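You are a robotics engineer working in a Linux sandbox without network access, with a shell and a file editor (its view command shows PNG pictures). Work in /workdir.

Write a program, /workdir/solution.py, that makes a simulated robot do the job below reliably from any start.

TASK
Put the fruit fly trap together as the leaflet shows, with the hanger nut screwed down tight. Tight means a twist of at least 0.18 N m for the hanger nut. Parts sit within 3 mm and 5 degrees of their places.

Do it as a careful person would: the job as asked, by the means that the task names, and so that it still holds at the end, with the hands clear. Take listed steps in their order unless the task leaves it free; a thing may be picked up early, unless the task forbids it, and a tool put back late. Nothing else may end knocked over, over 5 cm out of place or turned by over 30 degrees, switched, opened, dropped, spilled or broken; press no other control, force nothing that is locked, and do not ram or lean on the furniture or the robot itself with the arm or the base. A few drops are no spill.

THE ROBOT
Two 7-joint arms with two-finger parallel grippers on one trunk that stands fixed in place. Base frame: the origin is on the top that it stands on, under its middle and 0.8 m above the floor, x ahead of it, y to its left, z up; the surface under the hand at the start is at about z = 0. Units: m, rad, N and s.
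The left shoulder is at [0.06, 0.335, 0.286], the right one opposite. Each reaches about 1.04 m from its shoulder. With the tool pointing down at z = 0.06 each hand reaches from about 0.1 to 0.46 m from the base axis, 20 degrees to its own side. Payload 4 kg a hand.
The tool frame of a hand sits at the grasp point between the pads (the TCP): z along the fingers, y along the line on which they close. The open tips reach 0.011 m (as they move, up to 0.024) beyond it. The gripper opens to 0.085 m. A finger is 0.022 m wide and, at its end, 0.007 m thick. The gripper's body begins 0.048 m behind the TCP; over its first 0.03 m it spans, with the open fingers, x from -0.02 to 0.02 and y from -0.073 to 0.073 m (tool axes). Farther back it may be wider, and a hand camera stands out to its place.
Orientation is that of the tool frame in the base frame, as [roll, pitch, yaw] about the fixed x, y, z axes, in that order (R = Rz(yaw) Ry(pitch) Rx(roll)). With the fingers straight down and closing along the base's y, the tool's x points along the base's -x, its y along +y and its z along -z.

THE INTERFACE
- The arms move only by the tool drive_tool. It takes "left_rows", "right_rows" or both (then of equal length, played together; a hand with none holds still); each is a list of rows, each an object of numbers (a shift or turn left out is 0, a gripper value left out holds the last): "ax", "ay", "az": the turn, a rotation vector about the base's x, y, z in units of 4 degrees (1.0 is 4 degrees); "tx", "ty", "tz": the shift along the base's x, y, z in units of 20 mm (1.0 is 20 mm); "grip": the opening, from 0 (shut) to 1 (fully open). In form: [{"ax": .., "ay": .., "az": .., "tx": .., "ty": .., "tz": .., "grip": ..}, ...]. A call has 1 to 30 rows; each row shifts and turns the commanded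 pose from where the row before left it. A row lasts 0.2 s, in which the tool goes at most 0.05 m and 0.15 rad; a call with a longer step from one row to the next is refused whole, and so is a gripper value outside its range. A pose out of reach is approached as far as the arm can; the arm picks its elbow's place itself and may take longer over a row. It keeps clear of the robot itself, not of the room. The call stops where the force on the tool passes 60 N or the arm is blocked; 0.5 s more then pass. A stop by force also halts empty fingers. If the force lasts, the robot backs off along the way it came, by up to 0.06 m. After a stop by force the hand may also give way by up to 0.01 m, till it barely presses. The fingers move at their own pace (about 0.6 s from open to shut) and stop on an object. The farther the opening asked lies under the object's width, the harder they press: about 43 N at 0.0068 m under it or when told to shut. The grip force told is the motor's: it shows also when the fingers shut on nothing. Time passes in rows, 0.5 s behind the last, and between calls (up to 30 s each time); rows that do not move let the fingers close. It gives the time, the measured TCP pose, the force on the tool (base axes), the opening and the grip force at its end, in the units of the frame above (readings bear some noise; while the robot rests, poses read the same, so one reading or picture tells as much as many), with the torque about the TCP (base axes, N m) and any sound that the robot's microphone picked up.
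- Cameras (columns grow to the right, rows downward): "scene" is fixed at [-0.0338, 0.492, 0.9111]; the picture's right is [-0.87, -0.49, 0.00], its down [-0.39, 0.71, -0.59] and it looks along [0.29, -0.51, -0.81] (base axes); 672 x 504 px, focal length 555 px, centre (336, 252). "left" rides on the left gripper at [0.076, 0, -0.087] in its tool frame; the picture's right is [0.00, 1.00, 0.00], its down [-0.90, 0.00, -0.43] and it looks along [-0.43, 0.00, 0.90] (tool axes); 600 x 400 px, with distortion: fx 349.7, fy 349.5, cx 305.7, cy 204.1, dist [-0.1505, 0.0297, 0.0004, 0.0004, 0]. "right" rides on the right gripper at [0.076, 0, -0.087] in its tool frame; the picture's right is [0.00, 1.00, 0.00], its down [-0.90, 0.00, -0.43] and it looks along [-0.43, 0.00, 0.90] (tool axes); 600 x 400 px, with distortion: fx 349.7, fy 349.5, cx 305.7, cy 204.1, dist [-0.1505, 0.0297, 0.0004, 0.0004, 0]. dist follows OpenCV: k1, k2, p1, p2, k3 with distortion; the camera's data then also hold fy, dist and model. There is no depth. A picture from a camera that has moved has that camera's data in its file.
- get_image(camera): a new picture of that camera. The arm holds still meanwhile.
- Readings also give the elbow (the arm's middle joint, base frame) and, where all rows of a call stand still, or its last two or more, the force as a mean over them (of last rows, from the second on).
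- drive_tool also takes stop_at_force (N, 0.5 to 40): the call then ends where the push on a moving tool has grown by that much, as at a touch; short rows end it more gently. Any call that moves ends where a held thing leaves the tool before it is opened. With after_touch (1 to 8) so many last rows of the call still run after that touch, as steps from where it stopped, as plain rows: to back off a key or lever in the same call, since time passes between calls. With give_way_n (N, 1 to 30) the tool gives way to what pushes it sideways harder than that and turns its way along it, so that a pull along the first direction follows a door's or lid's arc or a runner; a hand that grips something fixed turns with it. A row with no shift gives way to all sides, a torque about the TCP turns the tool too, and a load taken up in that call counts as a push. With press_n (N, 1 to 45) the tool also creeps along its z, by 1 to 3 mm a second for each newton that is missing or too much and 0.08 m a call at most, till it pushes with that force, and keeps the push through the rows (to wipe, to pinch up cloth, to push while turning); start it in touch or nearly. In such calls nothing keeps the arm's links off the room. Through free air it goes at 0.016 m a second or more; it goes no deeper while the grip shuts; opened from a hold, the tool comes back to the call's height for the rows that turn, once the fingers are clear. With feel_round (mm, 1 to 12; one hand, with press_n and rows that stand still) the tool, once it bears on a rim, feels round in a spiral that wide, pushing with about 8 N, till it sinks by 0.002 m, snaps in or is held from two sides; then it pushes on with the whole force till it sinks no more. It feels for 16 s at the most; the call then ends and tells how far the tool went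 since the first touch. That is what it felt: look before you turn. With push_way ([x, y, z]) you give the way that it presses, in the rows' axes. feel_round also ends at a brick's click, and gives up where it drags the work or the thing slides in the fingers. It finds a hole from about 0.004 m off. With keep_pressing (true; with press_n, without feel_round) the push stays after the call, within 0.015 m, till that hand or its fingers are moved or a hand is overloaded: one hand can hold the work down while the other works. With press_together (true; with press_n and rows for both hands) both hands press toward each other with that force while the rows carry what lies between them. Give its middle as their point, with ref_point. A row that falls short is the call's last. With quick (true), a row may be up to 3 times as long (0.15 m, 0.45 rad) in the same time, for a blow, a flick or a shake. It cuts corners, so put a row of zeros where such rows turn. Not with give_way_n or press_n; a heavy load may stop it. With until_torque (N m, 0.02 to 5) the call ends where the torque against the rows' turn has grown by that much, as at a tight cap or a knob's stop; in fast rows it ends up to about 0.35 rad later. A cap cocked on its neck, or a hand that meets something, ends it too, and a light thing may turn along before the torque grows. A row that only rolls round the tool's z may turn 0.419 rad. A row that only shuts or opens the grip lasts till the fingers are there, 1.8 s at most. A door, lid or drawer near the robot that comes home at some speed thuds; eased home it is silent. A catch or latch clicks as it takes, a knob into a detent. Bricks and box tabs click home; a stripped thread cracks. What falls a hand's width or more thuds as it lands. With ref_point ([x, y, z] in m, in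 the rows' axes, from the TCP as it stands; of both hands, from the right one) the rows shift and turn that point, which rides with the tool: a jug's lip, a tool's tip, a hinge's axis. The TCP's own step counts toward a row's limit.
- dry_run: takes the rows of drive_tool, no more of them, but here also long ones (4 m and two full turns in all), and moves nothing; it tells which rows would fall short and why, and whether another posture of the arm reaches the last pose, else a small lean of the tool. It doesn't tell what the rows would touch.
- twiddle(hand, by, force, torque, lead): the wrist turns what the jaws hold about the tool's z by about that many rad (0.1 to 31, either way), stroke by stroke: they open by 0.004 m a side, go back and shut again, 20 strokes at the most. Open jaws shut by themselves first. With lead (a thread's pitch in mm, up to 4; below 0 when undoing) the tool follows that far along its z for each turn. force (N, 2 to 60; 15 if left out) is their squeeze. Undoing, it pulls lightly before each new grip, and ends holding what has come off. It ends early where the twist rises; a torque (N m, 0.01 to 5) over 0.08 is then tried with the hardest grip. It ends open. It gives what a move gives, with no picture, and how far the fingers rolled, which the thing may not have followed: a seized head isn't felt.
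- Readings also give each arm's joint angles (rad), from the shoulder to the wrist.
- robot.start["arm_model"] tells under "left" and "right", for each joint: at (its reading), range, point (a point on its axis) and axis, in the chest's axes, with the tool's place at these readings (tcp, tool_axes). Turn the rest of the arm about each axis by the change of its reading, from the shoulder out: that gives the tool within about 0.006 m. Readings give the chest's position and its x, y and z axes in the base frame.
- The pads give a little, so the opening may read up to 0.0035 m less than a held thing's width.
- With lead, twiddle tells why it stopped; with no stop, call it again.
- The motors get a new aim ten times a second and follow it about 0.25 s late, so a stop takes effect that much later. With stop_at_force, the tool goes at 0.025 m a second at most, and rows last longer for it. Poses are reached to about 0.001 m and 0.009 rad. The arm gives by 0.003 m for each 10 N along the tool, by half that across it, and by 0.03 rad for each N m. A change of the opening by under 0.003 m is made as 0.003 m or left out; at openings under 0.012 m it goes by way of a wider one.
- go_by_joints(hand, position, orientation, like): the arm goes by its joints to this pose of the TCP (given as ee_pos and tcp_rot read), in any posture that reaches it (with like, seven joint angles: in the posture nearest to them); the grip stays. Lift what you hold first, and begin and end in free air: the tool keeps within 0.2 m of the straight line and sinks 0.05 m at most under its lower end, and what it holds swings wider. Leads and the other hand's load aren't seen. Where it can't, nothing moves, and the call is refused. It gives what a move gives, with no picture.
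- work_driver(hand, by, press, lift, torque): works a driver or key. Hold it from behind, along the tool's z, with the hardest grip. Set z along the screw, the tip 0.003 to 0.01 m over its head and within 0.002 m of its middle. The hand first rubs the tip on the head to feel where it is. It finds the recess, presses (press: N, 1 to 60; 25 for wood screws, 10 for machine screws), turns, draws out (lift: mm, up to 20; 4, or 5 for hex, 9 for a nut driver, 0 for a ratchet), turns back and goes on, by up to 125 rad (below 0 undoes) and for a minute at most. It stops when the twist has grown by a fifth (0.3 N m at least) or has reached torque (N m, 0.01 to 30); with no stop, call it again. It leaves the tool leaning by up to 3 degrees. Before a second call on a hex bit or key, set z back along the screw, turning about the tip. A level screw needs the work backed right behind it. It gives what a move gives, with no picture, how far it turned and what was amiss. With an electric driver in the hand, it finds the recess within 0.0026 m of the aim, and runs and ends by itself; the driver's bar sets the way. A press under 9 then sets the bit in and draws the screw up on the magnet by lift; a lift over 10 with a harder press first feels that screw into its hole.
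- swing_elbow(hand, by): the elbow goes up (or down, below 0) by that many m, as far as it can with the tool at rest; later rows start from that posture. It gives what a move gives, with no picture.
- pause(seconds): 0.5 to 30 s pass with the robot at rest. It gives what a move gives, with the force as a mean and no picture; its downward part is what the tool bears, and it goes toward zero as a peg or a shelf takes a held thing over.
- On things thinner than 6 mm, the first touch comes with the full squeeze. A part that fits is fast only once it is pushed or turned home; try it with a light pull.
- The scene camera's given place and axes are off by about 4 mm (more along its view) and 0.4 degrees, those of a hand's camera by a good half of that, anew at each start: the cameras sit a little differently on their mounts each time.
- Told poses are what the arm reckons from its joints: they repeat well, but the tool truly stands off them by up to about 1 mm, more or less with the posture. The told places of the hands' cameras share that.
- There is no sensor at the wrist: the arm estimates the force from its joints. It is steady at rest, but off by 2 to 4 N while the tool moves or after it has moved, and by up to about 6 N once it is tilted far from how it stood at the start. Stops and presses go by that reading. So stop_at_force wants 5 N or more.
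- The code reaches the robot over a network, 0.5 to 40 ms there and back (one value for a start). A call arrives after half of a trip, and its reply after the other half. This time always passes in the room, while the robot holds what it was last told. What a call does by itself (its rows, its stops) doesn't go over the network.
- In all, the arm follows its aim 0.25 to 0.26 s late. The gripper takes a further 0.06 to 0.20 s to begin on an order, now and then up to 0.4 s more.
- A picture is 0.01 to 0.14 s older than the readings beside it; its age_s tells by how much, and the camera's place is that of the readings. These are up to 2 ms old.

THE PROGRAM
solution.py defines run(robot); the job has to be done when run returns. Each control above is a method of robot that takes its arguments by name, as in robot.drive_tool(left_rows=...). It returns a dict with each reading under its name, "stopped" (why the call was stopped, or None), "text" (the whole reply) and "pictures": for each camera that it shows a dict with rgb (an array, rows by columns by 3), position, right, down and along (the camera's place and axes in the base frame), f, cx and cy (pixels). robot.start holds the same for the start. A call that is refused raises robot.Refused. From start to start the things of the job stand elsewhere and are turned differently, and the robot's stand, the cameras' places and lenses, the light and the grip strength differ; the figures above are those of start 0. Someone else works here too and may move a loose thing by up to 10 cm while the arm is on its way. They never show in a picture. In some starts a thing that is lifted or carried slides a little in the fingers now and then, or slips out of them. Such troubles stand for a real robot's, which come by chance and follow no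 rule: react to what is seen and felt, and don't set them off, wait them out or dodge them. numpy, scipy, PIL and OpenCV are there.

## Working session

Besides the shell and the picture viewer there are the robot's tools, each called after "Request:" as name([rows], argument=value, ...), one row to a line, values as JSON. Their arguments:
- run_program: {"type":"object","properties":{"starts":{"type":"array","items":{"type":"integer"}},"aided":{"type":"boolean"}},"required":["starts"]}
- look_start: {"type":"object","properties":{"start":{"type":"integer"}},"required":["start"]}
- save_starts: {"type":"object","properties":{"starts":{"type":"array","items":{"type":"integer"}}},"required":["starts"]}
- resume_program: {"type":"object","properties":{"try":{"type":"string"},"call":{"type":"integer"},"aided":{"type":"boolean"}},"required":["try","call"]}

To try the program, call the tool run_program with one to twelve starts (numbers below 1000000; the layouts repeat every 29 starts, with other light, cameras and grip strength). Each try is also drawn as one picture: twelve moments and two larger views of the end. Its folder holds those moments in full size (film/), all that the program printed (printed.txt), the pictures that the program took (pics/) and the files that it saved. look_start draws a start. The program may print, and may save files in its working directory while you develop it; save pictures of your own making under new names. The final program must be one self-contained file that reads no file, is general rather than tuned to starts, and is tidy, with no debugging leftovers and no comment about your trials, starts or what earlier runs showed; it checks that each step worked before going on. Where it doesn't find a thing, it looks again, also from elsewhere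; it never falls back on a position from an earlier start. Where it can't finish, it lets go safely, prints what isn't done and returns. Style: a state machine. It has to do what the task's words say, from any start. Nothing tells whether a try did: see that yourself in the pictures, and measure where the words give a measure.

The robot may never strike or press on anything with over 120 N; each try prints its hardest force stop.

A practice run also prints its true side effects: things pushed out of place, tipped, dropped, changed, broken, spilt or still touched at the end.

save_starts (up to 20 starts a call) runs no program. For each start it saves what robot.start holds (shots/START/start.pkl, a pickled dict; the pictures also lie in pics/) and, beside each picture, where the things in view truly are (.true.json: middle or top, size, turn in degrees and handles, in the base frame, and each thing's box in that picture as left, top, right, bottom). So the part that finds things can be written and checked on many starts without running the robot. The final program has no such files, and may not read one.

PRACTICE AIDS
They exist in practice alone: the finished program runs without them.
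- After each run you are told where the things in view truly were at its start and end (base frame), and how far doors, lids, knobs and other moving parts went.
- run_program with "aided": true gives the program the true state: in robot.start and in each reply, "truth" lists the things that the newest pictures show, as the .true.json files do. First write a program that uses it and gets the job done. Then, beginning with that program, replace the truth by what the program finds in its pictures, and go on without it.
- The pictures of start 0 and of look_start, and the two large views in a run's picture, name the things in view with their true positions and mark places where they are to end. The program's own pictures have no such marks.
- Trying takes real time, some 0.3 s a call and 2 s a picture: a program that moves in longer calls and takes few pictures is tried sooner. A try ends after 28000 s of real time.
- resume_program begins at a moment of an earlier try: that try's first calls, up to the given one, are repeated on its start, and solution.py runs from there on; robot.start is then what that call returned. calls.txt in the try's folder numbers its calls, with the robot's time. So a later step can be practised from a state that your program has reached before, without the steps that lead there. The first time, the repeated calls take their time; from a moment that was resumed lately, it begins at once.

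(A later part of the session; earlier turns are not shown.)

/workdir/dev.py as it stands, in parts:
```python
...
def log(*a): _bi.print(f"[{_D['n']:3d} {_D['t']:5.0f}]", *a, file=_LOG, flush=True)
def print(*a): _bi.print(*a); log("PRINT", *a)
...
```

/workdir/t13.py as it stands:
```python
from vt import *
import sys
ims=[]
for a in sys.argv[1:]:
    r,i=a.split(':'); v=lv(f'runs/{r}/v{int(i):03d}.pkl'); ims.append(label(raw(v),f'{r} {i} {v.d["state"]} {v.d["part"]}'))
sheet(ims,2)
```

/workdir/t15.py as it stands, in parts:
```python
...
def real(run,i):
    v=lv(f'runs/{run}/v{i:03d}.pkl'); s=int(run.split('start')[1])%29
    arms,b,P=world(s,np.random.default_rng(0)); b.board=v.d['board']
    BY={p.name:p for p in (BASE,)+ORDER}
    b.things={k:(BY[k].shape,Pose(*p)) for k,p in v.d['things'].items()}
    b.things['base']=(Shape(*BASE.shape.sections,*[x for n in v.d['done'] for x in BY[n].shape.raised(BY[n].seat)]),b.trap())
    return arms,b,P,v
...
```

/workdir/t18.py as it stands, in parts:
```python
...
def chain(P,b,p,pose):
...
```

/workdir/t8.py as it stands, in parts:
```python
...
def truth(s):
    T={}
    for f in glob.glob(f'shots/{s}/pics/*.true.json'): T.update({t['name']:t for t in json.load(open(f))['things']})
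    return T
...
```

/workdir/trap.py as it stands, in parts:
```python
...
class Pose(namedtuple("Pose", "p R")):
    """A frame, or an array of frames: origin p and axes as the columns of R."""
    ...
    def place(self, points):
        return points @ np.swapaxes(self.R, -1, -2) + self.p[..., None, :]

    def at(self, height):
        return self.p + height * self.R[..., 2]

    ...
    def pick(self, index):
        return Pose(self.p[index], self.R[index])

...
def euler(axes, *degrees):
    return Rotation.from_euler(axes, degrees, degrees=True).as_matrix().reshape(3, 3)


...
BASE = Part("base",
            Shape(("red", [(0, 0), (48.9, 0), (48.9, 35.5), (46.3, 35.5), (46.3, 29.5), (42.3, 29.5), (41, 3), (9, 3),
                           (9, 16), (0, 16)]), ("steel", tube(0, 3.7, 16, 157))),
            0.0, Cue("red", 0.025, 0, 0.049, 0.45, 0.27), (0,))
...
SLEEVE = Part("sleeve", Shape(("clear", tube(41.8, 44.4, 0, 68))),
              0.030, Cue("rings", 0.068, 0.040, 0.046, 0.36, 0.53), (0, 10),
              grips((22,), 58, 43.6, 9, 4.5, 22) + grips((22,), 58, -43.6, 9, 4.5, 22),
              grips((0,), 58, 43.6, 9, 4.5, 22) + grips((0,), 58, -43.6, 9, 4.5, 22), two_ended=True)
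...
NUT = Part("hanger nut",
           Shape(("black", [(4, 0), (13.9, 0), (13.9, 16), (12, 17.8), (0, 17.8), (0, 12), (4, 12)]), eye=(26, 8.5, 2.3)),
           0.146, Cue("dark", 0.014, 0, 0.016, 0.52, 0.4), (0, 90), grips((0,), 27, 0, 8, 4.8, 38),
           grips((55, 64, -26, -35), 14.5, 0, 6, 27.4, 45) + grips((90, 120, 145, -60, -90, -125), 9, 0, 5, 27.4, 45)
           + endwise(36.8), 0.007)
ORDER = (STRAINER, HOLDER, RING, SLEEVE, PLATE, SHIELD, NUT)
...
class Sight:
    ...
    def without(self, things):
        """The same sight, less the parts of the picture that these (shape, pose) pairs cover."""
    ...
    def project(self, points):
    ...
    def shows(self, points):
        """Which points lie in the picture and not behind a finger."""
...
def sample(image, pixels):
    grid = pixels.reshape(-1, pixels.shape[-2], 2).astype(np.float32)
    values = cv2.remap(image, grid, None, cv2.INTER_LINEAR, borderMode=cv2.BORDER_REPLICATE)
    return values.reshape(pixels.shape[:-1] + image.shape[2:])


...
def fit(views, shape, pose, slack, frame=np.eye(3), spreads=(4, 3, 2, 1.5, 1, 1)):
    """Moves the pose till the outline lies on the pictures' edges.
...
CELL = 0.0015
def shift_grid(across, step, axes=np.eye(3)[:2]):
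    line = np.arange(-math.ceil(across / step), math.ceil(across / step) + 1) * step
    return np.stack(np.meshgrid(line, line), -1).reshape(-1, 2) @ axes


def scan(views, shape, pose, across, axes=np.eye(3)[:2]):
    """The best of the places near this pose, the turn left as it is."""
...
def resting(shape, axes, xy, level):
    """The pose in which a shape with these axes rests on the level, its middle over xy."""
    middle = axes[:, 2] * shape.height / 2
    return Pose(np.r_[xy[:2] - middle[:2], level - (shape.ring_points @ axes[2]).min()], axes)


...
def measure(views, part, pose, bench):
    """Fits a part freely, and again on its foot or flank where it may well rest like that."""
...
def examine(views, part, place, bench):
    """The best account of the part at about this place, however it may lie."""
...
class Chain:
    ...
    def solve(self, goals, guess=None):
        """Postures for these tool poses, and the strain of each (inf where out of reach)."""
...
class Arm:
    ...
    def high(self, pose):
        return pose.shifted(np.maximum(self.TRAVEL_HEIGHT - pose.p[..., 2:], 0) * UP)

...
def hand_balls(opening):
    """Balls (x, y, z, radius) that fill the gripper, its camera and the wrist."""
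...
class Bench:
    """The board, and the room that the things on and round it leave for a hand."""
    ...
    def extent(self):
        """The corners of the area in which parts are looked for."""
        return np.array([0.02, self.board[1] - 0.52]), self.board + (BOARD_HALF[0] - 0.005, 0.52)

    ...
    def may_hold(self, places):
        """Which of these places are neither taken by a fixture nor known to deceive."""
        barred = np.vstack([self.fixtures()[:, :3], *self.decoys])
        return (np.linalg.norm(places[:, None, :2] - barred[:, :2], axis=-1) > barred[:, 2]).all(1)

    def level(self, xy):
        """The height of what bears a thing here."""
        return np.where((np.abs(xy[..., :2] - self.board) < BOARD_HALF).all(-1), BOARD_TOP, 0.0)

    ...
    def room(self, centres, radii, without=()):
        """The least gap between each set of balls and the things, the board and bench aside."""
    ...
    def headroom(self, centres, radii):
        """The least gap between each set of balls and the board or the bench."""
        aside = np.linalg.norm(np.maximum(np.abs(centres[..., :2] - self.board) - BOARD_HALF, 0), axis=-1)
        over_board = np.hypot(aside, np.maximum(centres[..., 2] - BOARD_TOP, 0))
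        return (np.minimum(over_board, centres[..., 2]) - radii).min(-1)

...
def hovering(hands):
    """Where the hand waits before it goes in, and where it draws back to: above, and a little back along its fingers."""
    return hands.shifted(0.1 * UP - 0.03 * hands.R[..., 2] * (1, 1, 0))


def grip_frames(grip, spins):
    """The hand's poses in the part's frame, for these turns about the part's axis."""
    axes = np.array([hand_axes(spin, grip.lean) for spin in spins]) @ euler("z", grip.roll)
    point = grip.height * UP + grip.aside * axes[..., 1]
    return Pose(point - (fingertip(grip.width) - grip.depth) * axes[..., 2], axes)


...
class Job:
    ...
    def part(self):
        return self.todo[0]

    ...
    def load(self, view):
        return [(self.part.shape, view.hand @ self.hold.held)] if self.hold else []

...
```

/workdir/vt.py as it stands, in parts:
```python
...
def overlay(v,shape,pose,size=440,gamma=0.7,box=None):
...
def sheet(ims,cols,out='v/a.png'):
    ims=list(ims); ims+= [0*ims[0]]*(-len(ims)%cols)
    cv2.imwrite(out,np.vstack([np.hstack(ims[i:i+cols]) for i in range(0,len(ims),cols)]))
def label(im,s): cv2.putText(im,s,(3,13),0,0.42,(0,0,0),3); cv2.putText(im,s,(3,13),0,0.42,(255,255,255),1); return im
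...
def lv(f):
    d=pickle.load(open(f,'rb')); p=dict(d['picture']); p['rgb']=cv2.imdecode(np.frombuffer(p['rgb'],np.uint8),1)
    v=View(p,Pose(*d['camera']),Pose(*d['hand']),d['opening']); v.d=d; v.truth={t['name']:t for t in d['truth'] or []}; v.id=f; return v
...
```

```bash
cd /workdir && cat > t26.py <<'EOF'
from t15 import *
def why(arms,b,part,pose,grips,n=40):
    out=[]
    for grip in grips:
        spins=np.arange(0,360,7.5)+math.degrees(math.atan2(pose.R[2,1],pose.R[2,0])); hands=pose@grip_frames(grip,spins); hands=hands.pick((hands.R[:,2,2]<0)&(np.abs(hands.R[:,2,1])<.4))
        if not len(hands.p): continue
        balls=np.vstack([hand_balls(o) for o in (grip.width,grip.opening)]); c=hands.place(balls[:,:3]); room=b.room(c,balls[:,3],(part.name,)); head=b.headroom(c,balls[:,3])
        r2=b.room(hovering(hands).place(balls[:,:3]),balls[:,3],(part.name,))
        S=[(a.chain.solve(hands)[1],a.chain.solve(a.high(hovering(hands)))[1]) for a in arms]
        for k in np.flatnonzero(head>-.002):
            if min(S[0][0][k],S[1][0][k])==np.inf: continue
            worst=np.argmin([b.room(c[k,[j]],balls[[j],3],(part.name,)) for j in range(len(balls))])
            out.append((-min(room[k],r2[k],head[k]+.004),'lean %d roll %d z%s sl %.2f room %.0f hov %.0f head %.1f worst %s at %s L %.1f/%.1f R %.1f/%.1f'%(grip.lean,grip.roll,hands.R[k,:,2].round(2),hands.R[k,2,1],room[k]*1e3,r2[k]*1e3,head[k]*1e3,(balls[worst]*1e3).round().astype(int),c[k,worst].round(2),S[0][0][k],S[0][1][k],S[1][0][k],S[1][1][k])))
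    for _,s in sorted(out)[:n]: print('  ',s)
if __name__=='__main__':
  for run,i in (('030_start5',81),('030_start18',67)):
    arms,b,P,v=real(run,i); w=lv(f'runs/{run}/v{i-1:03d}.pkl'); t=v.truth.get(NUT.name) or w.truth[NUT.name]
    b.things={k:x for k,x in b.things.items() if k=='base'}
    pose=examine([v,w],NUT,np.array(t['centre']),b).pose; pickle.dump(tuple(pose),open(f'pose_{run}.pkl','wb'))
    print(run,pose.at(.018).round(3),pose.R[:,2].round(2),b.board); why(arms,b,NUT,pose,NUT.handling,12)
  print(arms[0].chain.limits.round(2).tolist())
EOF
export OMP_NUM_THREADS=1; python t26.py; python t13.py 030_start5:81 030_start18:67 030_start17:45 030_start13:95
```

```text
030_start5 [0.269 0.555 0.014] [-0.98  0.19 -0.  ] [0.28439806 0.10529628]
   lean 120 roll 0 z[-0.45  0.31 -0.84] sl 0.26 room 10 hov 17 head 0.4 worst [ 81   8 -97  24] at [0.26 0.53 0.15] L 0.4/0.6 R inf/inf
   lean 90 roll 90 z[ 0.17  0.91 -0.38] sl 0.00 room 1 hov 9 head 3.2 worst [  8 -30  17   4] at [0.24 0.56 0.02] L inf/inf R 1.0/1.2
   lean 90 roll 90 z[ 0.16  0.85 -0.5 ] sl 0.00 room 1 hov 7 head 3.5 worst [  8 -30  17   4] at [0.24 0.56 0.02] L inf/inf R 1.5/1.5
   lean 90 roll 90 z[ 0.15  0.78 -0.61] sl 0.00 room -0 hov 5 head 4.0 worst [  8 -30  17   4] at [0.24 0.56 0.02] L inf/inf R 1.9/0.7
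   lean 90 roll -90 z[ 0.13  0.69 -0.71] sl -0.00 room -3 hov 3 head -0.4 worst [  0  39 -21  15] at [0.22 0.53 0.04] L inf/inf R 1.5/0.8
   lean 90 roll 90 z[ 0.13  0.69 -0.71] sl 0.00 room -3 hov 3 head 4.6 worst [  0 -39 -21  15] at [0.22 0.53 0.04] L inf/inf R 1.5/0.1
   lean 90 roll -90 z[ 0.11  0.6  -0.79] sl -0.00 room -5 hov 0 head 5.3 worst [  0  39 -21  15] at [0.22 0.54 0.05] L inf/0.8 R 1.9/1.9
   lean 90 roll 90 z[ 0.11  0.6  -0.79] sl 0.00 room -7 hov 0 head 5.3 worst [ 81  -8 -97  24] at [0.26 0.55 0.16] L inf/0.8 R 1.0/0.2
   lean -90 roll 0 z[ 0.02  0.13 -0.99] sl -0.13 room -15 hov -8 head 6.6 worst [   0    0 -160   56] at [0.27 0.53 0.19] L 2.3/0.0 R inf/inf
   lean 120 roll 0 z[-0.47  0.2  -0.86] sl 0.13 room -17 hov -18 head 3.0 worst [   0    0 -310   56] at [0.43 0.49 0.3 ] L 0.3/0.4 R inf/inf
   lean 90 roll -90 z[ 0.02  0.13 -0.99] sl -0.00 room -23 hov -20 head 8.8 worst [   0    0 -160   56] at [0.26 0.53 0.19] L 2.4/0.3 R inf/inf
   lean -125 roll 0 z[-0.52  0.32 -0.79] sl -0.26 room -24 hov -9 head -0.2 worst [ 81   8 -97  24] at [0.4  0.51 0.06] L 0.0/0.1 R inf/inf
030_start18 [0.147 0.415 0.029] [-0.88 -0.47 -0.  ] [0.23388127 0.0559368 ]
   lean -90 roll 0 z[-0.12  0.23 -0.97] sl -0.26 room 12 hov 14 head 4.2 worst [  0 -47 -50  20] at [0.14 0.44 0.11] L inf/0.4 R 0.1/inf
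   lean -90 roll 0 z[-0.18  0.34 -0.92] sl -0.38 room 18 hov 22 head 1.0 worst [   0    0 -160   56] at [0.19 0.36 0.19] L inf/0.4 R 0.0/0.0
   lean 120 roll 0 z[-0.55 -0.04 -0.84] sl 0.26 room 6 hov 4 head 0.5 worst [  0  47 -50  20] at [0.17 0.46 0.1 ] L 0.7/1.2 R inf/inf
   lean -90 roll 0 z[-0.06  0.12 -0.99] sl -0.13 room 2 hov 6 head 6.7 worst [  0 -47 -50  20] at [0.14 0.45 0.1 ] L inf/0.3 R 0.8/inf
   lean 90 roll 90 z[-0.46  0.85 -0.26] sl 0.00 room -2 hov 13 head 3.1 worst [   0    0 -310   56] at [0.3  0.13 0.11] L 1.3/0.7 R 4.4/1.3
   lean 90 roll 90 z[-0.44  0.81 -0.38] sl 0.00 room -2 hov 12 head 3.3 worst [  0 -49 -50  20] at [0.13 0.34 0.06] L 1.0/0.7 R 3.4/0.6
   lean 90 roll 90 z[-0.41  0.76 -0.5 ] sl 0.00 room -4 hov 10 head 3.7 worst [  0 -49 -50  20] at [0.13 0.34 0.06] L 1.1/0.9 R 2.6/0.3
   lean 90 roll 90 z[-0.37  0.7  -0.61] sl 0.00 room -6 hov 6 head 4.2 worst [  0 -49 -50  20] at [0.13 0.34 0.07] L inf/1.2 R 1.7/0.2
   lean 90 roll 90 z[-0.33  0.62 -0.71] sl 0.00 room -8 hov 1 head 4.8 worst [  0 -49 -50  20] at [0.13 0.35 0.08] L inf/1.3 R 0.9/0.1
   lean 90 roll -90 z[-0.33  0.62 -0.71] sl -0.00 room -8 hov 1 head 4.8 worst [  0  49 -50  20] at [0.13 0.35 0.08] L inf/0.4 R 0.9/0.1
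   lean 90 roll -90 z[-0.06  0.12 -0.99] sl -0.00 room -8 hov -9 head 9.0 worst [  0  49 -50  20] at [0.11 0.38 0.1 ] L inf/0.4 R 0.8/inf
   lean 90 roll -90 z[-0.29  0.54 -0.79] sl -0.00 room -10 hov -4 head 5.5 worst [  0  49 -50  20] at [0.12 0.35 0.08] L inf/0.4 R 0.4/0.1
[[-3.05, 3.05], [-2.2, 2.2], [-3.05, 3.05], [0.03, 2.53], [-3.05, 3.05], [-2.04, 2.04], [-3.05, 3.05]]
```

View /workdir/v/a.png

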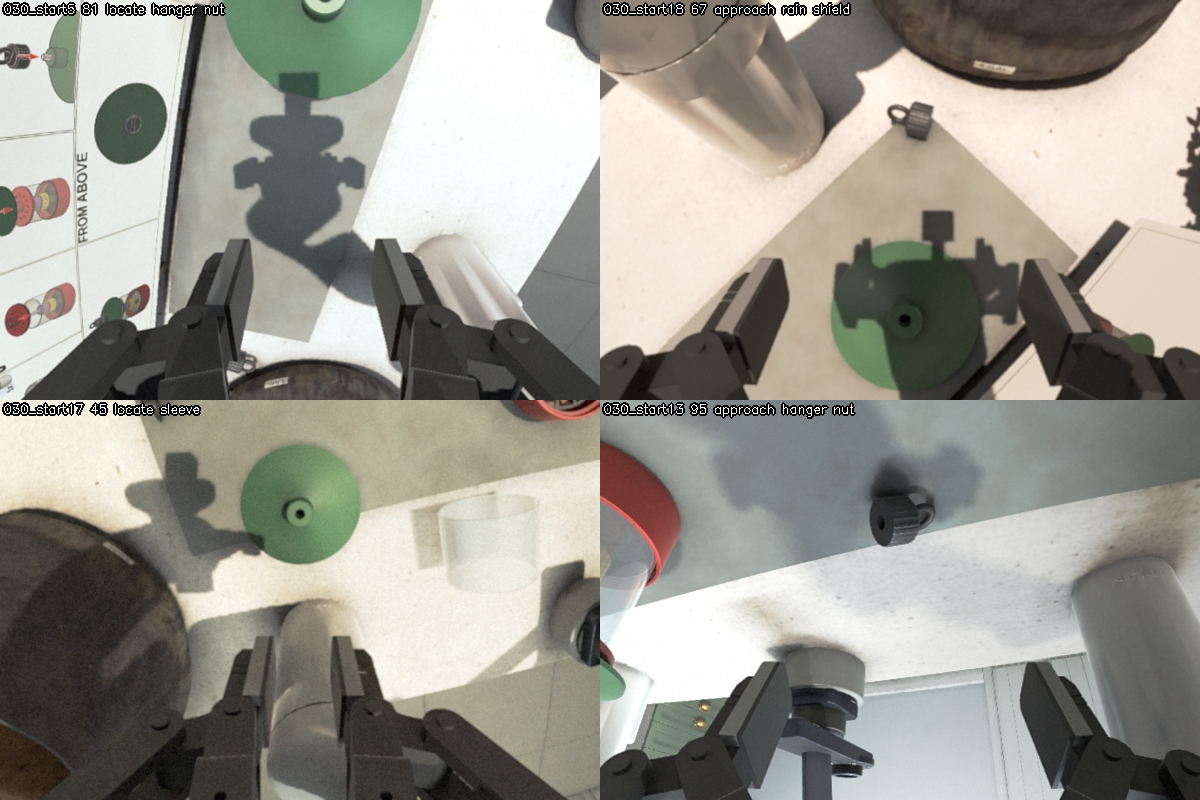

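```bash
cd /workdir && cat > t27.py <<'EOF'
"""slips: when, where, and how the part landed"""
import re,glob,pickle,sys,numpy as np
TN={'sleeve':'trap sleeve'}
for f in sorted(sum((glob.glob(f'runs/{p}/log.txt') for p in sys.argv[1:]),[])):
    L=open(f).read().split('\n'); grip=None; part=None; n=0
    for i,l in enumerate(L):
        m=re.match(r'\[ *(\d+) +(\d+)\] STATE (\w+) (.*?) (left|right)',l)
        if m: state,part=m[3],m[4]
        m=re.match(r'\[ *(\d+) +(\d+)\] +(\w+) [lr] .*?\[(.*?)\] h',l)
        if m and ' grip ' in l and state=='grasp': grip=(int(m[2]),m[4]); n+=.5
        if m and ('left the tool' in l or 'DROP' in l):
            call=int(m[1]); land=None
            for g in sorted(glob.glob(f.replace('log.txt','v*.pkl'))):
                d=pickle.load(open(g,'rb'))
                if d['call']>call:
                    t=[t for t in d['truth'] or [] if t['name']==TN.get(part,part)]
                    if t: land=(np.round(t[0]['centre'],3).tolist(),t[0]['tilt'],g[-8:-4]); break
            print(f[5:-8],part,state,'carry',int(n),'+%ds'%(int(m[2])-grip[0]),'from',grip[1],'at',m[4],'->',land)
EOF
python t27.py '02[4-7]_*' '030_*'; echo; awk '/STATE approach lure holder/{f=1} /STATE approach sleeve/{f=0} f' runs/030_start5/log.txt | grep "search.*lure\|PRINT\|stop_at.*stopped\|STATE grasp" | cut -c1-170
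```

```text
024_start14 lure ring set_down carry 3 +18s from 179.4, -268.3, 27.3 at 256.6, -208.1, 122.3 -> ([0.268, -0.251, 0.03], 90, 'v051')
027_start14 lure ring align carry 3 +6s from 178.0, -269.1, 27.4 at 176.3, -251.3, 257.2 -> ([0.094, -0.278, 0.016], 0, 'v033')
027_start2 rain shield grasp carry 6 +2s from 301.5, 311.5, 59.5 at 302.0, 311.0, 89.2 -> ([0.296, 0.317, 0.033], 0, 'v057')
027_start6 hanger nut set_down carry 8 +7s from 231.0, 160.8, 44.8 at 228.6, 160.3, 264.4 -> ([0.318, 0.171, 0.029], 90, 'v072')
027_start8 lure ring align carry 3 +3s from 170.4, -278.8, 27.2 at 169.8, -278.5, 138.8 -> ([0.211, -0.277, 0.03], 90, 'v038')
027_start8 lure ring align carry 5 +2s from 291.8, 49.4, 100.0 at 291.8, 48.6, 231.7 -> ([0.282, 0.056, 0.074], 0, 'v050')
030_start13 hanger nut grasp carry 9 +2s from 239.2, -142.5, 58.4 at 239.2, -142.0, 154.4 -> ([0.215, -0.176, 0.026], 118, 'v080')
030_start17 sleeve align carry 4 +5s from 262.9, 141.1, 87.8 at 300.0, 67.7, 265.0 -> ([0.142, 0.146, 0.045], 90, 'v042')
030_start18 lure holder set_down carry 2 +31s from 133.8, -255.9, 34.3 at 198.7, -178.6, 201.0 -> ([0.197, -0.182, 0.025], 0, 'v027')
030_start18 rain shield align carry 7 +4s from 249.6, 311.1, 59.4 at 262.1, 298.3, 263.8 -> ([0.259, 0.301, 0.033], 0, 'v065')
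030_start2 hanger nut set_down carry 7 +12s from 194.8, 452.3, 22.0 at 260.5, 201.3, 271.2 -> ([0.258, 0.195, 0.029], 90, 'v066')
030_start5 lure ring grasp carry 5 +1s from 223.8, -149.0, 53.6 at 210.4, -151.5, 129.1 -> ([0.226, -0.148, 0.031], 180, 'v047')

[ 95   221]   search [22, 23] lure holder sup 0.46 [329.6, -236.2, 25.1] t0 ERR [-0.4, 1.8, 0.1] tilt 0/0
[ 95   221] STATE grasp lure holder right 37 cost 1.4 cpu 26 real 292 board 
[ 98   228]    drive r {'stop_at_force': 6}  [325.3, -221.8, 76.7] h-75 F [0.5, 0.6, -3.3] Tz -0.15 op 0.0605 stopped in row 16 (right hand): the force on the tool change
[ 98   228] PRINT lure holder, grasp: the fingers met something on the way down
[110   245]   search [24, 25] lure ring sup 0.58 [154.1, -193.3, 14.8] t90 ERR [0.1, 0.7, -0.2] tilt 90/90
[110   245]   search [24, 25] lure holder sup 0.51 [330.4, -237.3, 25.1] t0 ERR [0.4, 0.7, 0.1] tilt 0/0
[110   245] STATE grasp lure holder right 37 cost 2.0 cpu 28 real 316 board 
[132   297]    drive r {'stop_at_force': 6}  [290.9, 98.7, 81.7] h135 F [-2.4, -0.4, -0.2] Tz -0.14 op 0.0405 stopped in row 7 (right hand): the force on the tool changed
[139   305] PRINT lure holder: in place
[147   325]   search [32, 33] lure ring sup 0.46 [154.4, -193.7, 14.5] t90 ERR [0.4, 0.3, -0.5] tilt 90/90
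[147   325] STATE grasp lure ring right 55 cost 2.2 cpu 33 real 429 board 
[150   331]    drive r {'stop_at_force': 6}  [181.4, -189.5, 72.1] h9 F [-1.1, 0.3, -1.3] Tz -0.19 op 0.048 stopped in row 13 (right hand): the force on the tool changed 
[150   331] PRINT lure ring, grasp: the fingers met something on the way down
[161   348] PRINT lure ring, approach: the left arm fell short of its goal
[179   391]   search [37, 38] lure ring sup 0.42 [156.5, -191.3, 14.9] t90 ERR [2.5, 2.7, -0.1] tilt 90/90
[187   413]   search [39, 40] lure ring sup 0.56 [154.8, -193.1, 14.6] t90 ERR [0.8, 0.9, -0.4] tilt 90/90
[187   413] STATE grasp lure ring left 68 cost 4.2 cpu 36 real 509 board 
[205   453]    drive l {'stop_at_force': 6}  [218.2, -151.6, 43.9] h15 F [0.1, 5.3, 2.4] Tz -0.49 op 0.0288 stopped in row 8 (left hand): the force on the tool changed by
[216   470]   search [44, 45] lure ring sup 0.71 [233.6, -146.4, 30.8] t0 ERR [-0.4, 0.6, -0.2] tilt 0/180
[216   470] STATE grasp lure ring left 37 cost 0.9 cpu 43 real 587 board 
[222   481] PRINT lure ring, grasp: the left arm was stopped: stopped in row 5 (left hand): the held thing left the tool; the commanded pose is now the measured one
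[229   488]   search [47] lure ring sup 0.60 [225.5, -147.0, 31.0] t0 ERR [-0.5, 1.0, -0.0] tilt 0/180
[237   511]   search [48, 49] lure ring sup 0.76 [226.5, -146.7, 30.8] t0 ERR [0.5, 1.3, -0.2] tilt 0/180
[237   511] STATE grasp lure ring left 37 cost 0.6 cpu 46 real 627 board 
[264   555] PRINT lure ring: in place
```

```bash
cd /workdir && awk '/STATE grasp lure holder/{f=1} /STATE align lure holder/{f=0} f' runs/030_start18/log.txt | grep -v "fit measure" | cut -c1-230 | head -32
```

```text
[ 97   238] STATE grasp lure holder right 70 cost 9.7 cpu 27 real 361 board 
[ 98   240]    drive r  grip [183.3, -219.1, 152.9] h-173 F [-0.9, -1.2, 1.1] Tz 0.07 op 0.0603 
[100   246]    drive r {'stop_at_force': 6}  [133.8, -255.8, 34.3] h-155 F [-1.2, 1.1, 2.0] Tz 0.36 op 0.0603 
[101   246]   fit grasp [24] lure holder sup 0.59 [134.0, -262.3, 12.8] d [-0.7, -0.1, -0.1] t35.4 ERR [-1.8, -0.2, 0.9] tilt 35/35 
[102   248]    drive r  grip [133.8, -255.9, 34.3] h-155 F [-1.3, 1.0, 2.2] Tz 0.34 op 0.0416 
[103   250] STATE set_down lure holder right 70 cost 9.7 cpu 27 real 376 board 
[106   255] REFUSED go_by_joints it found no way there; nothing moved
[109   265] PRINT lure holder, set_down: the right arm fell short of its goal
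[109   265] STATE recover lure holder right 70 cost 4.2 cpu 30 real 406 board 
[110   266] STATE set_down lure holder right 70 cost 4.2 cpu 30 real 407 board 
[112   275]    go_by r   [198.5, -178.6, 264.7] h45 F [0.2, 0.6, -2.8] Tz 0.15 op 0.0408 
[114   279]    drive r {'stop_at_force': 12}  [198.7, -178.6, 201.0] h45 F [-1.5, -2.1, 2.6] Tz 0.29 op 0.0151 stopped in row 14 (right hand): the held thing left the tool; the commanded pose is now the measured one
[114   279] PRINT lure holder, set_down: the hand met something on its way down
[114   279] STATE recover lure holder right 70 cost 6.8 cpu 33 real 434 board 
[116   281]    drive r  grip [198.7, -178.6, 200.9] h45 F [-1.1, -2.1, 2.5] Tz 0.28 op 0.0603 
[117   282] STATE locate lure holder right 70 cost 6.8 cpu 33 real 438 board 
[118   290]    go_by r   [280.8, -320.7, 264.6] h120 F [1.6, -0.3, -1.7] Tz 0.24 op 0.0603 
[120   291]   search [27] lure holder sup 0.61 [196.2, -183.3, 25.0] t0 ERR [-0.8, -1.3, 0.0] tilt 0/0
[120   291] STATE approach lure holder right  cost 0.7 cpu 33 real 447 board [233.9, 55.9]
[121   294]    go_by r   [253.9, -242.4, 313.3] h166 F [0.8, -0.8, -0.4] Tz 0.03 op 0.0603 
[122   296]    go_by r   [219.0, -170.5, 264.8] h-150 F [0.4, 0.1, 0.6] Tz 0.31 op 0.0603 
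[124   303]    drive r {'stop_at_force': 12}  [218.4, -170.4, 142.3] h-150 F [0.7, 0.3, 1.6] Tz 0.46 op 0.0603 
[125   304]    drive r  grip [218.5, -170.5, 142.3] h-150 F [0.7, 0.3, 1.6] Tz 0.45 op 0.0853 
[129   306]   search [28, 29] entry plate sup 0.51 [233.7, -75.8, 31.1] t0 ERR [-1.3, -0.8, 0.1] tilt 0/0
[129   306]   search [28, 29] lure ring sup 0.54 [220.1, -279.2, 30.8] t0 ERR [-0.9, -1.2, -0.2] tilt 0/0
[129   306]   search [28, 29] lure holder sup 0.43 [196.2, -181.2, 25.1] t0 ERR [-0.8, 0.8, 0.1] tilt 0/0
[131   318]    go_by r   [187.1, -153.6, 272.0] h61 F [0.0, 0.2, 0.0] Tz -0.05 op 0.0853 
[132   326]    go_by r   [196.2, -155.0, 265.0] h-90 F [0.5, -0.8, 1.2] Tz 0.1 op 0.0853 
[134   333]    drive r {'stop_at_force': 12}  [196.5, -155.0, 142.7] h-90 F [-0.2, -1.2, -0.4] Tz 0.45 op 0.0853 
[135   333]    drive r  grip [196.4, -154.9, 142.8] h-90 F [-0.3, -1.2, -0.4] Tz 0.43 op 0.0853 
[139   336]   search [30, 31] entry plate sup 0.51 [233.7, -75.9, 31.4] t0 ERR [-1.3, -0.9, 0.4] tilt 0/0
[139   336]   search [30, 31] lure ring sup 0.64 [219.3, -278.8, 30.8] t0 ERR [-1.7, -0.8, -0.2] tilt 0/0
```

```bash
cd /workdir && cat > t28.py <<'EOF'
from vt import *
import time
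ims=[]; b=Bench()
for f in sorted(glob.glob('runs/030_start17/v0[4-9]*.pkl'))[1:]:
    v=lv(f); t=v.truth.get('trap sleeve')
    if not t or t['tilt']!=90: continue
    b.board=v.d['board']; c=np.array(t['centre']); pose=resting(SLEEVE.shape,euler('ZY',t['yaw']-90,90),c,0)
    best=max((fit([v],SLEEVE.shape,resting(SLEEVE.shape,euler('ZY',t['yaw']+a,90),c,0),(.002,.002,.0005,.1,.1,2)) for a in (0,90)),key=lambda f:f.support)
    sh=v.shows(best.pose.place(SLEEVE.shape.ring_points)).mean()
    if sh>.6: print(f[-8:],'sup %.2f'%best.support,'scan %.2f'%scan([v],SLEEVE.shape,best.pose,.002).support,best.pose.R[:,2].round(2),'%.2f'%sh,end=' | '); ims.append(label(overlay(v,SLEEVE.shape,best.pose,300,1.6),f[-8:]))
sheet(ims[:8],4)
EOF
export OMP_NUM_THREADS=1; python t28.py
```

```text
v042.pkl sup 0.30 scan 0.23 [-1. -0.  0.] 1.00 | v043.pkl sup 0.23 scan 0.17 [-1.   -0.01 -0.  ] 0.83 | v045.pkl sup 0.35 scan 0.29 [-1. -0. -0.] 1.00 | v046.pkl sup 0.33 scan 0.31 [-1.    0.02  0.  ] 0.91 | v047.pkl sup 0.42 scan 0.33 [-1.    0.01 -0.  ] 0.82 | v050.pkl sup 0.42 scan 0.37 [-1.    0.02 -0.  ] 1.00 | v052.pkl sup 0.51 scan 0.47 [-1.  0. -0.] 0.86 | v053.pkl sup 0.35 scan 0.30 [-1.  0.  0.] 1.00 | v057.pkl sup 0.33 scan 0.31 [-1.  0. -0.] 1.00 | v061.pkl sup 0.26 scan 0.19 [-1.  0. -0.] 0.85 | v062.pkl sup 0.32 scan 0.24 [-1. -0.  0.] 1.00 | v063.pkl sup 0.36 scan 0.29 [-1.    0.01 -0.  ] 0.71 | v064.pkl sup 0.35 scan 0.28 [-1. -0.  0.] 0.68 | v065.pkl sup 0.36 scan 0.32 [-1.  0.  0.] 1.00 | v067.pkl sup 0.31 scan 0.29 [-1.    0.02  0.  ] 1.00 | v068.pkl sup 0.32 scan 0.26 [-1. -0. -0.] 1.00 | v072.pkl sup 0.36 scan 0.27 [-1.  0.  0.] 1.00 | v073.pkl sup 0.39 scan 0.31 [-1.    0.01 -0.  ] 0.80 | v074.pkl sup 0.40 scan 0.32 [-1.  0. -0.] 0.82 | v079.pkl sup 0.43 scan 0.40 [-1.   -0.01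 -0.  ] 0.67 | v080.pkl sup 0.36 scan 0.31 [-1. -0. -0.] 1.00 | v081.pkl sup 0.44 scan 0.41 [-1.  0. -0.] 0.69 | v082.pkl sup 0.36 scan 0.33 [-1.  0. -0.] 1.00 | v083.pkl sup 0.30 scan 0.24 [-1.    0.01 -0.  ] 1.00 | v084.pkl sup 0.35 scan 0.28 [-1.  0. -0.] 0.85 | 
```

View /workdir/v/a.png

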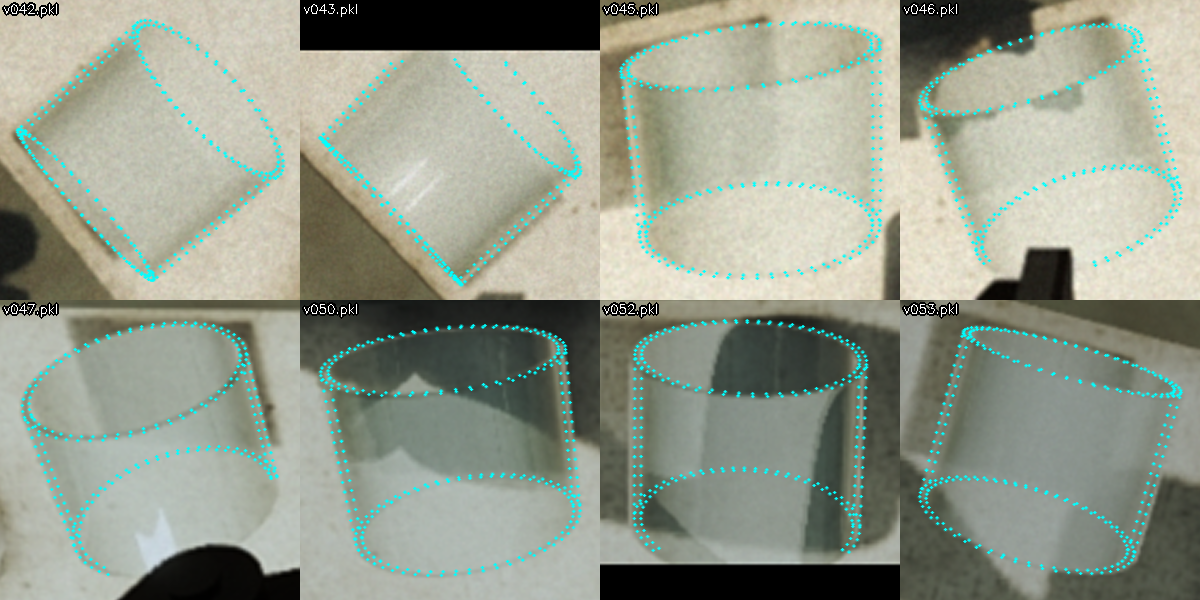

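```bash
cd /workdir && cat > t29.py <<'EOF'
from vt import *
import time,sys
BY={p.name:p for p in (BASE,)+ORDER}; b=Bench()
for i in sys.argv[1:]:
    v=lv(f'runs/030_start17/v{int(i):03d}.pkl'); b.board=v.d['board']; c=np.array(v.truth['trap sleeve']['centre']); t0=time.process_time()
    w=v.without([(BY[k].shape,Pose(*q)) for k,q in v.d['things'].items()])
    low,high=b.extent(); places=np.stack(np.meshgrid(*(np.arange(a+.04,z,.08) for a,z in zip(low,high)),[.045]),-1).reshape(-1,3)
    places=[p for p in places if w.shows(p+shift_grid(.04,.01)).mean()>.5]
    S=[scan([w],SLEEVE.shape,resting(SLEEVE.shape,euler('ZY',a+7,90),p,b.level(p)),.04) for p in places for a in range(0,180,15)]
    S=sorted((s for s in S if s.support and b.may_hold(s.pose.at(.034)[None])[0]),key=lambda s:-s.support); t1=time.process_time()
    rank=[k for k,s in enumerate(S) if np.linalg.norm((s.pose.at(.034)-c)[:2])<.008 and abs(s.pose.R[0,2])>.97]
    M=[measure([w],SLEEVE._replace(tilts=(0,90)),s.pose,b) for s in S[:12]]
    print(i,len(places),'%.0fs'%(t1-t0),'top %.2f'%S[0].support,'rank',rank[:2],['%.2f'%S[k].support for k in rank[:1]],' '.join('%.2f%s'%(m.support,'*'*int(np.linalg.norm(m.pose.at(.034)-c)<.005)) for m in M),flush=True)
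EOF
export OMP_NUM_THREADS=1; (python t29.py 42 45 46 47 50 53 & python t29.py 57 62 65 67 68 72; wait)
```

```text
42 15 4s top 0.56 rank [] [] 0.25 0.07 0.09 0.07 0.29 0.20 0.23 0.23 0.19 0.08 0.26 0.09
57 20 6s top 0.42 rank [60, 154] ['0.28'] 0.18 0.26 0.27 0.28 0.26 0.27 0.10 0.20 0.26 0.20 0.12 0.27
45 22 6s top 0.53 rank [137] ['0.21'] 0.25 0.00 0.19 0.24 0.25 0.04 0.26 0.26 0.09 0.22 0.23 0.23
62 23 5s top 0.49 rank [] [] 0.24 0.07 0.40 0.29 0.13 0.16 0.23 0.29 0.10 0.11 0.16 0.12
65 18 4s top 0.49 rank [99] ['0.23'] 0.20 0.19 0.21 0.21 0.20 0.09 0.25 0.14 0.21 0.28 0.13 0.22
46 27 7s top 0.60 rank [169] ['0.26'] 0.70 0.49 0.20 0.33 0.70 0.68 0.70 0.27 0.49 0.13 0.11 0.22
67 20 4s top 0.57 rank [] [] 0.40 0.40 0.37 0.28 0.27 0.27 0.29 0.26 0.38 0.27 0.28 0.23
47 25 5s top 0.49 rank [160] ['0.25'] 0.11 0.18 0.16 0.20 0.55 0.17 0.48 0.27 0.34 0.17 0.22 0.12
68 30 6s top 0.60 rank [] [] 0.44 0.43 0.14 0.15 0.27 0.11 0.30 0.15 0.16 0.24 0.29 0.15
50 24 6s top 0.50 rank [64, 117] ['0.31'] 0.37 0.45 0.32 0.41 0.31 0.19 0.31 0.20 0.17 0.38 0.27 0.38
72 27 5s top 0.51 rank [] [] 0.32 0.24 0.32 0.32 0.23 0.31 0.25 0.28 0.22 0.27 0.28 0.30
53 20 5s top 0.58 rank [] [] 0.54 0.34 0.06 0.05 0.04 0.16 0.15 0.13 0.36 0.30 0.23 0.20
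```

```bash
cd /workdir && cat > t30.py <<'EOF'
from vt import *
import sys
b=Bench(); ims=[]
for i in (42,45,46,47,50,53):
    v=lv(f'runs/030_start17/v{int(i):03d}.pkl'); b.board=v.d['board']
    xs,ys=np.arange(0,.39,CELL),np.arange(-.05,.34,CELL); cells=np.stack(np.meshgrid(xs,ys,[.045],indexing='ij'),-1)[:,:,0]
    rgb=sample(v.smooth,v.project(cells))*v.shows(cells)[...,None]; L=np.log(cv2.GaussianBlur(rgb,(0,0),1.5)+10)
    cy=L[...,1]-L[...,0]; gr=L[...,1]-L[...,2]
    ims.append(np.vstack([rgb[...,::-1].clip(0,255).astype(np.uint8)]+[cv2.cvtColor((128+900*c).clip(0,255).astype(np.uint8),cv2.COLOR_GRAY2BGR) for c in (cy,gr)]))
sheet([cv2.resize(i,None,fx=.77,fy=.77) for i in ims],6)
EOF
export OMP_NUM_THREADS=1; python t30.py
```

```text
(no output)
```

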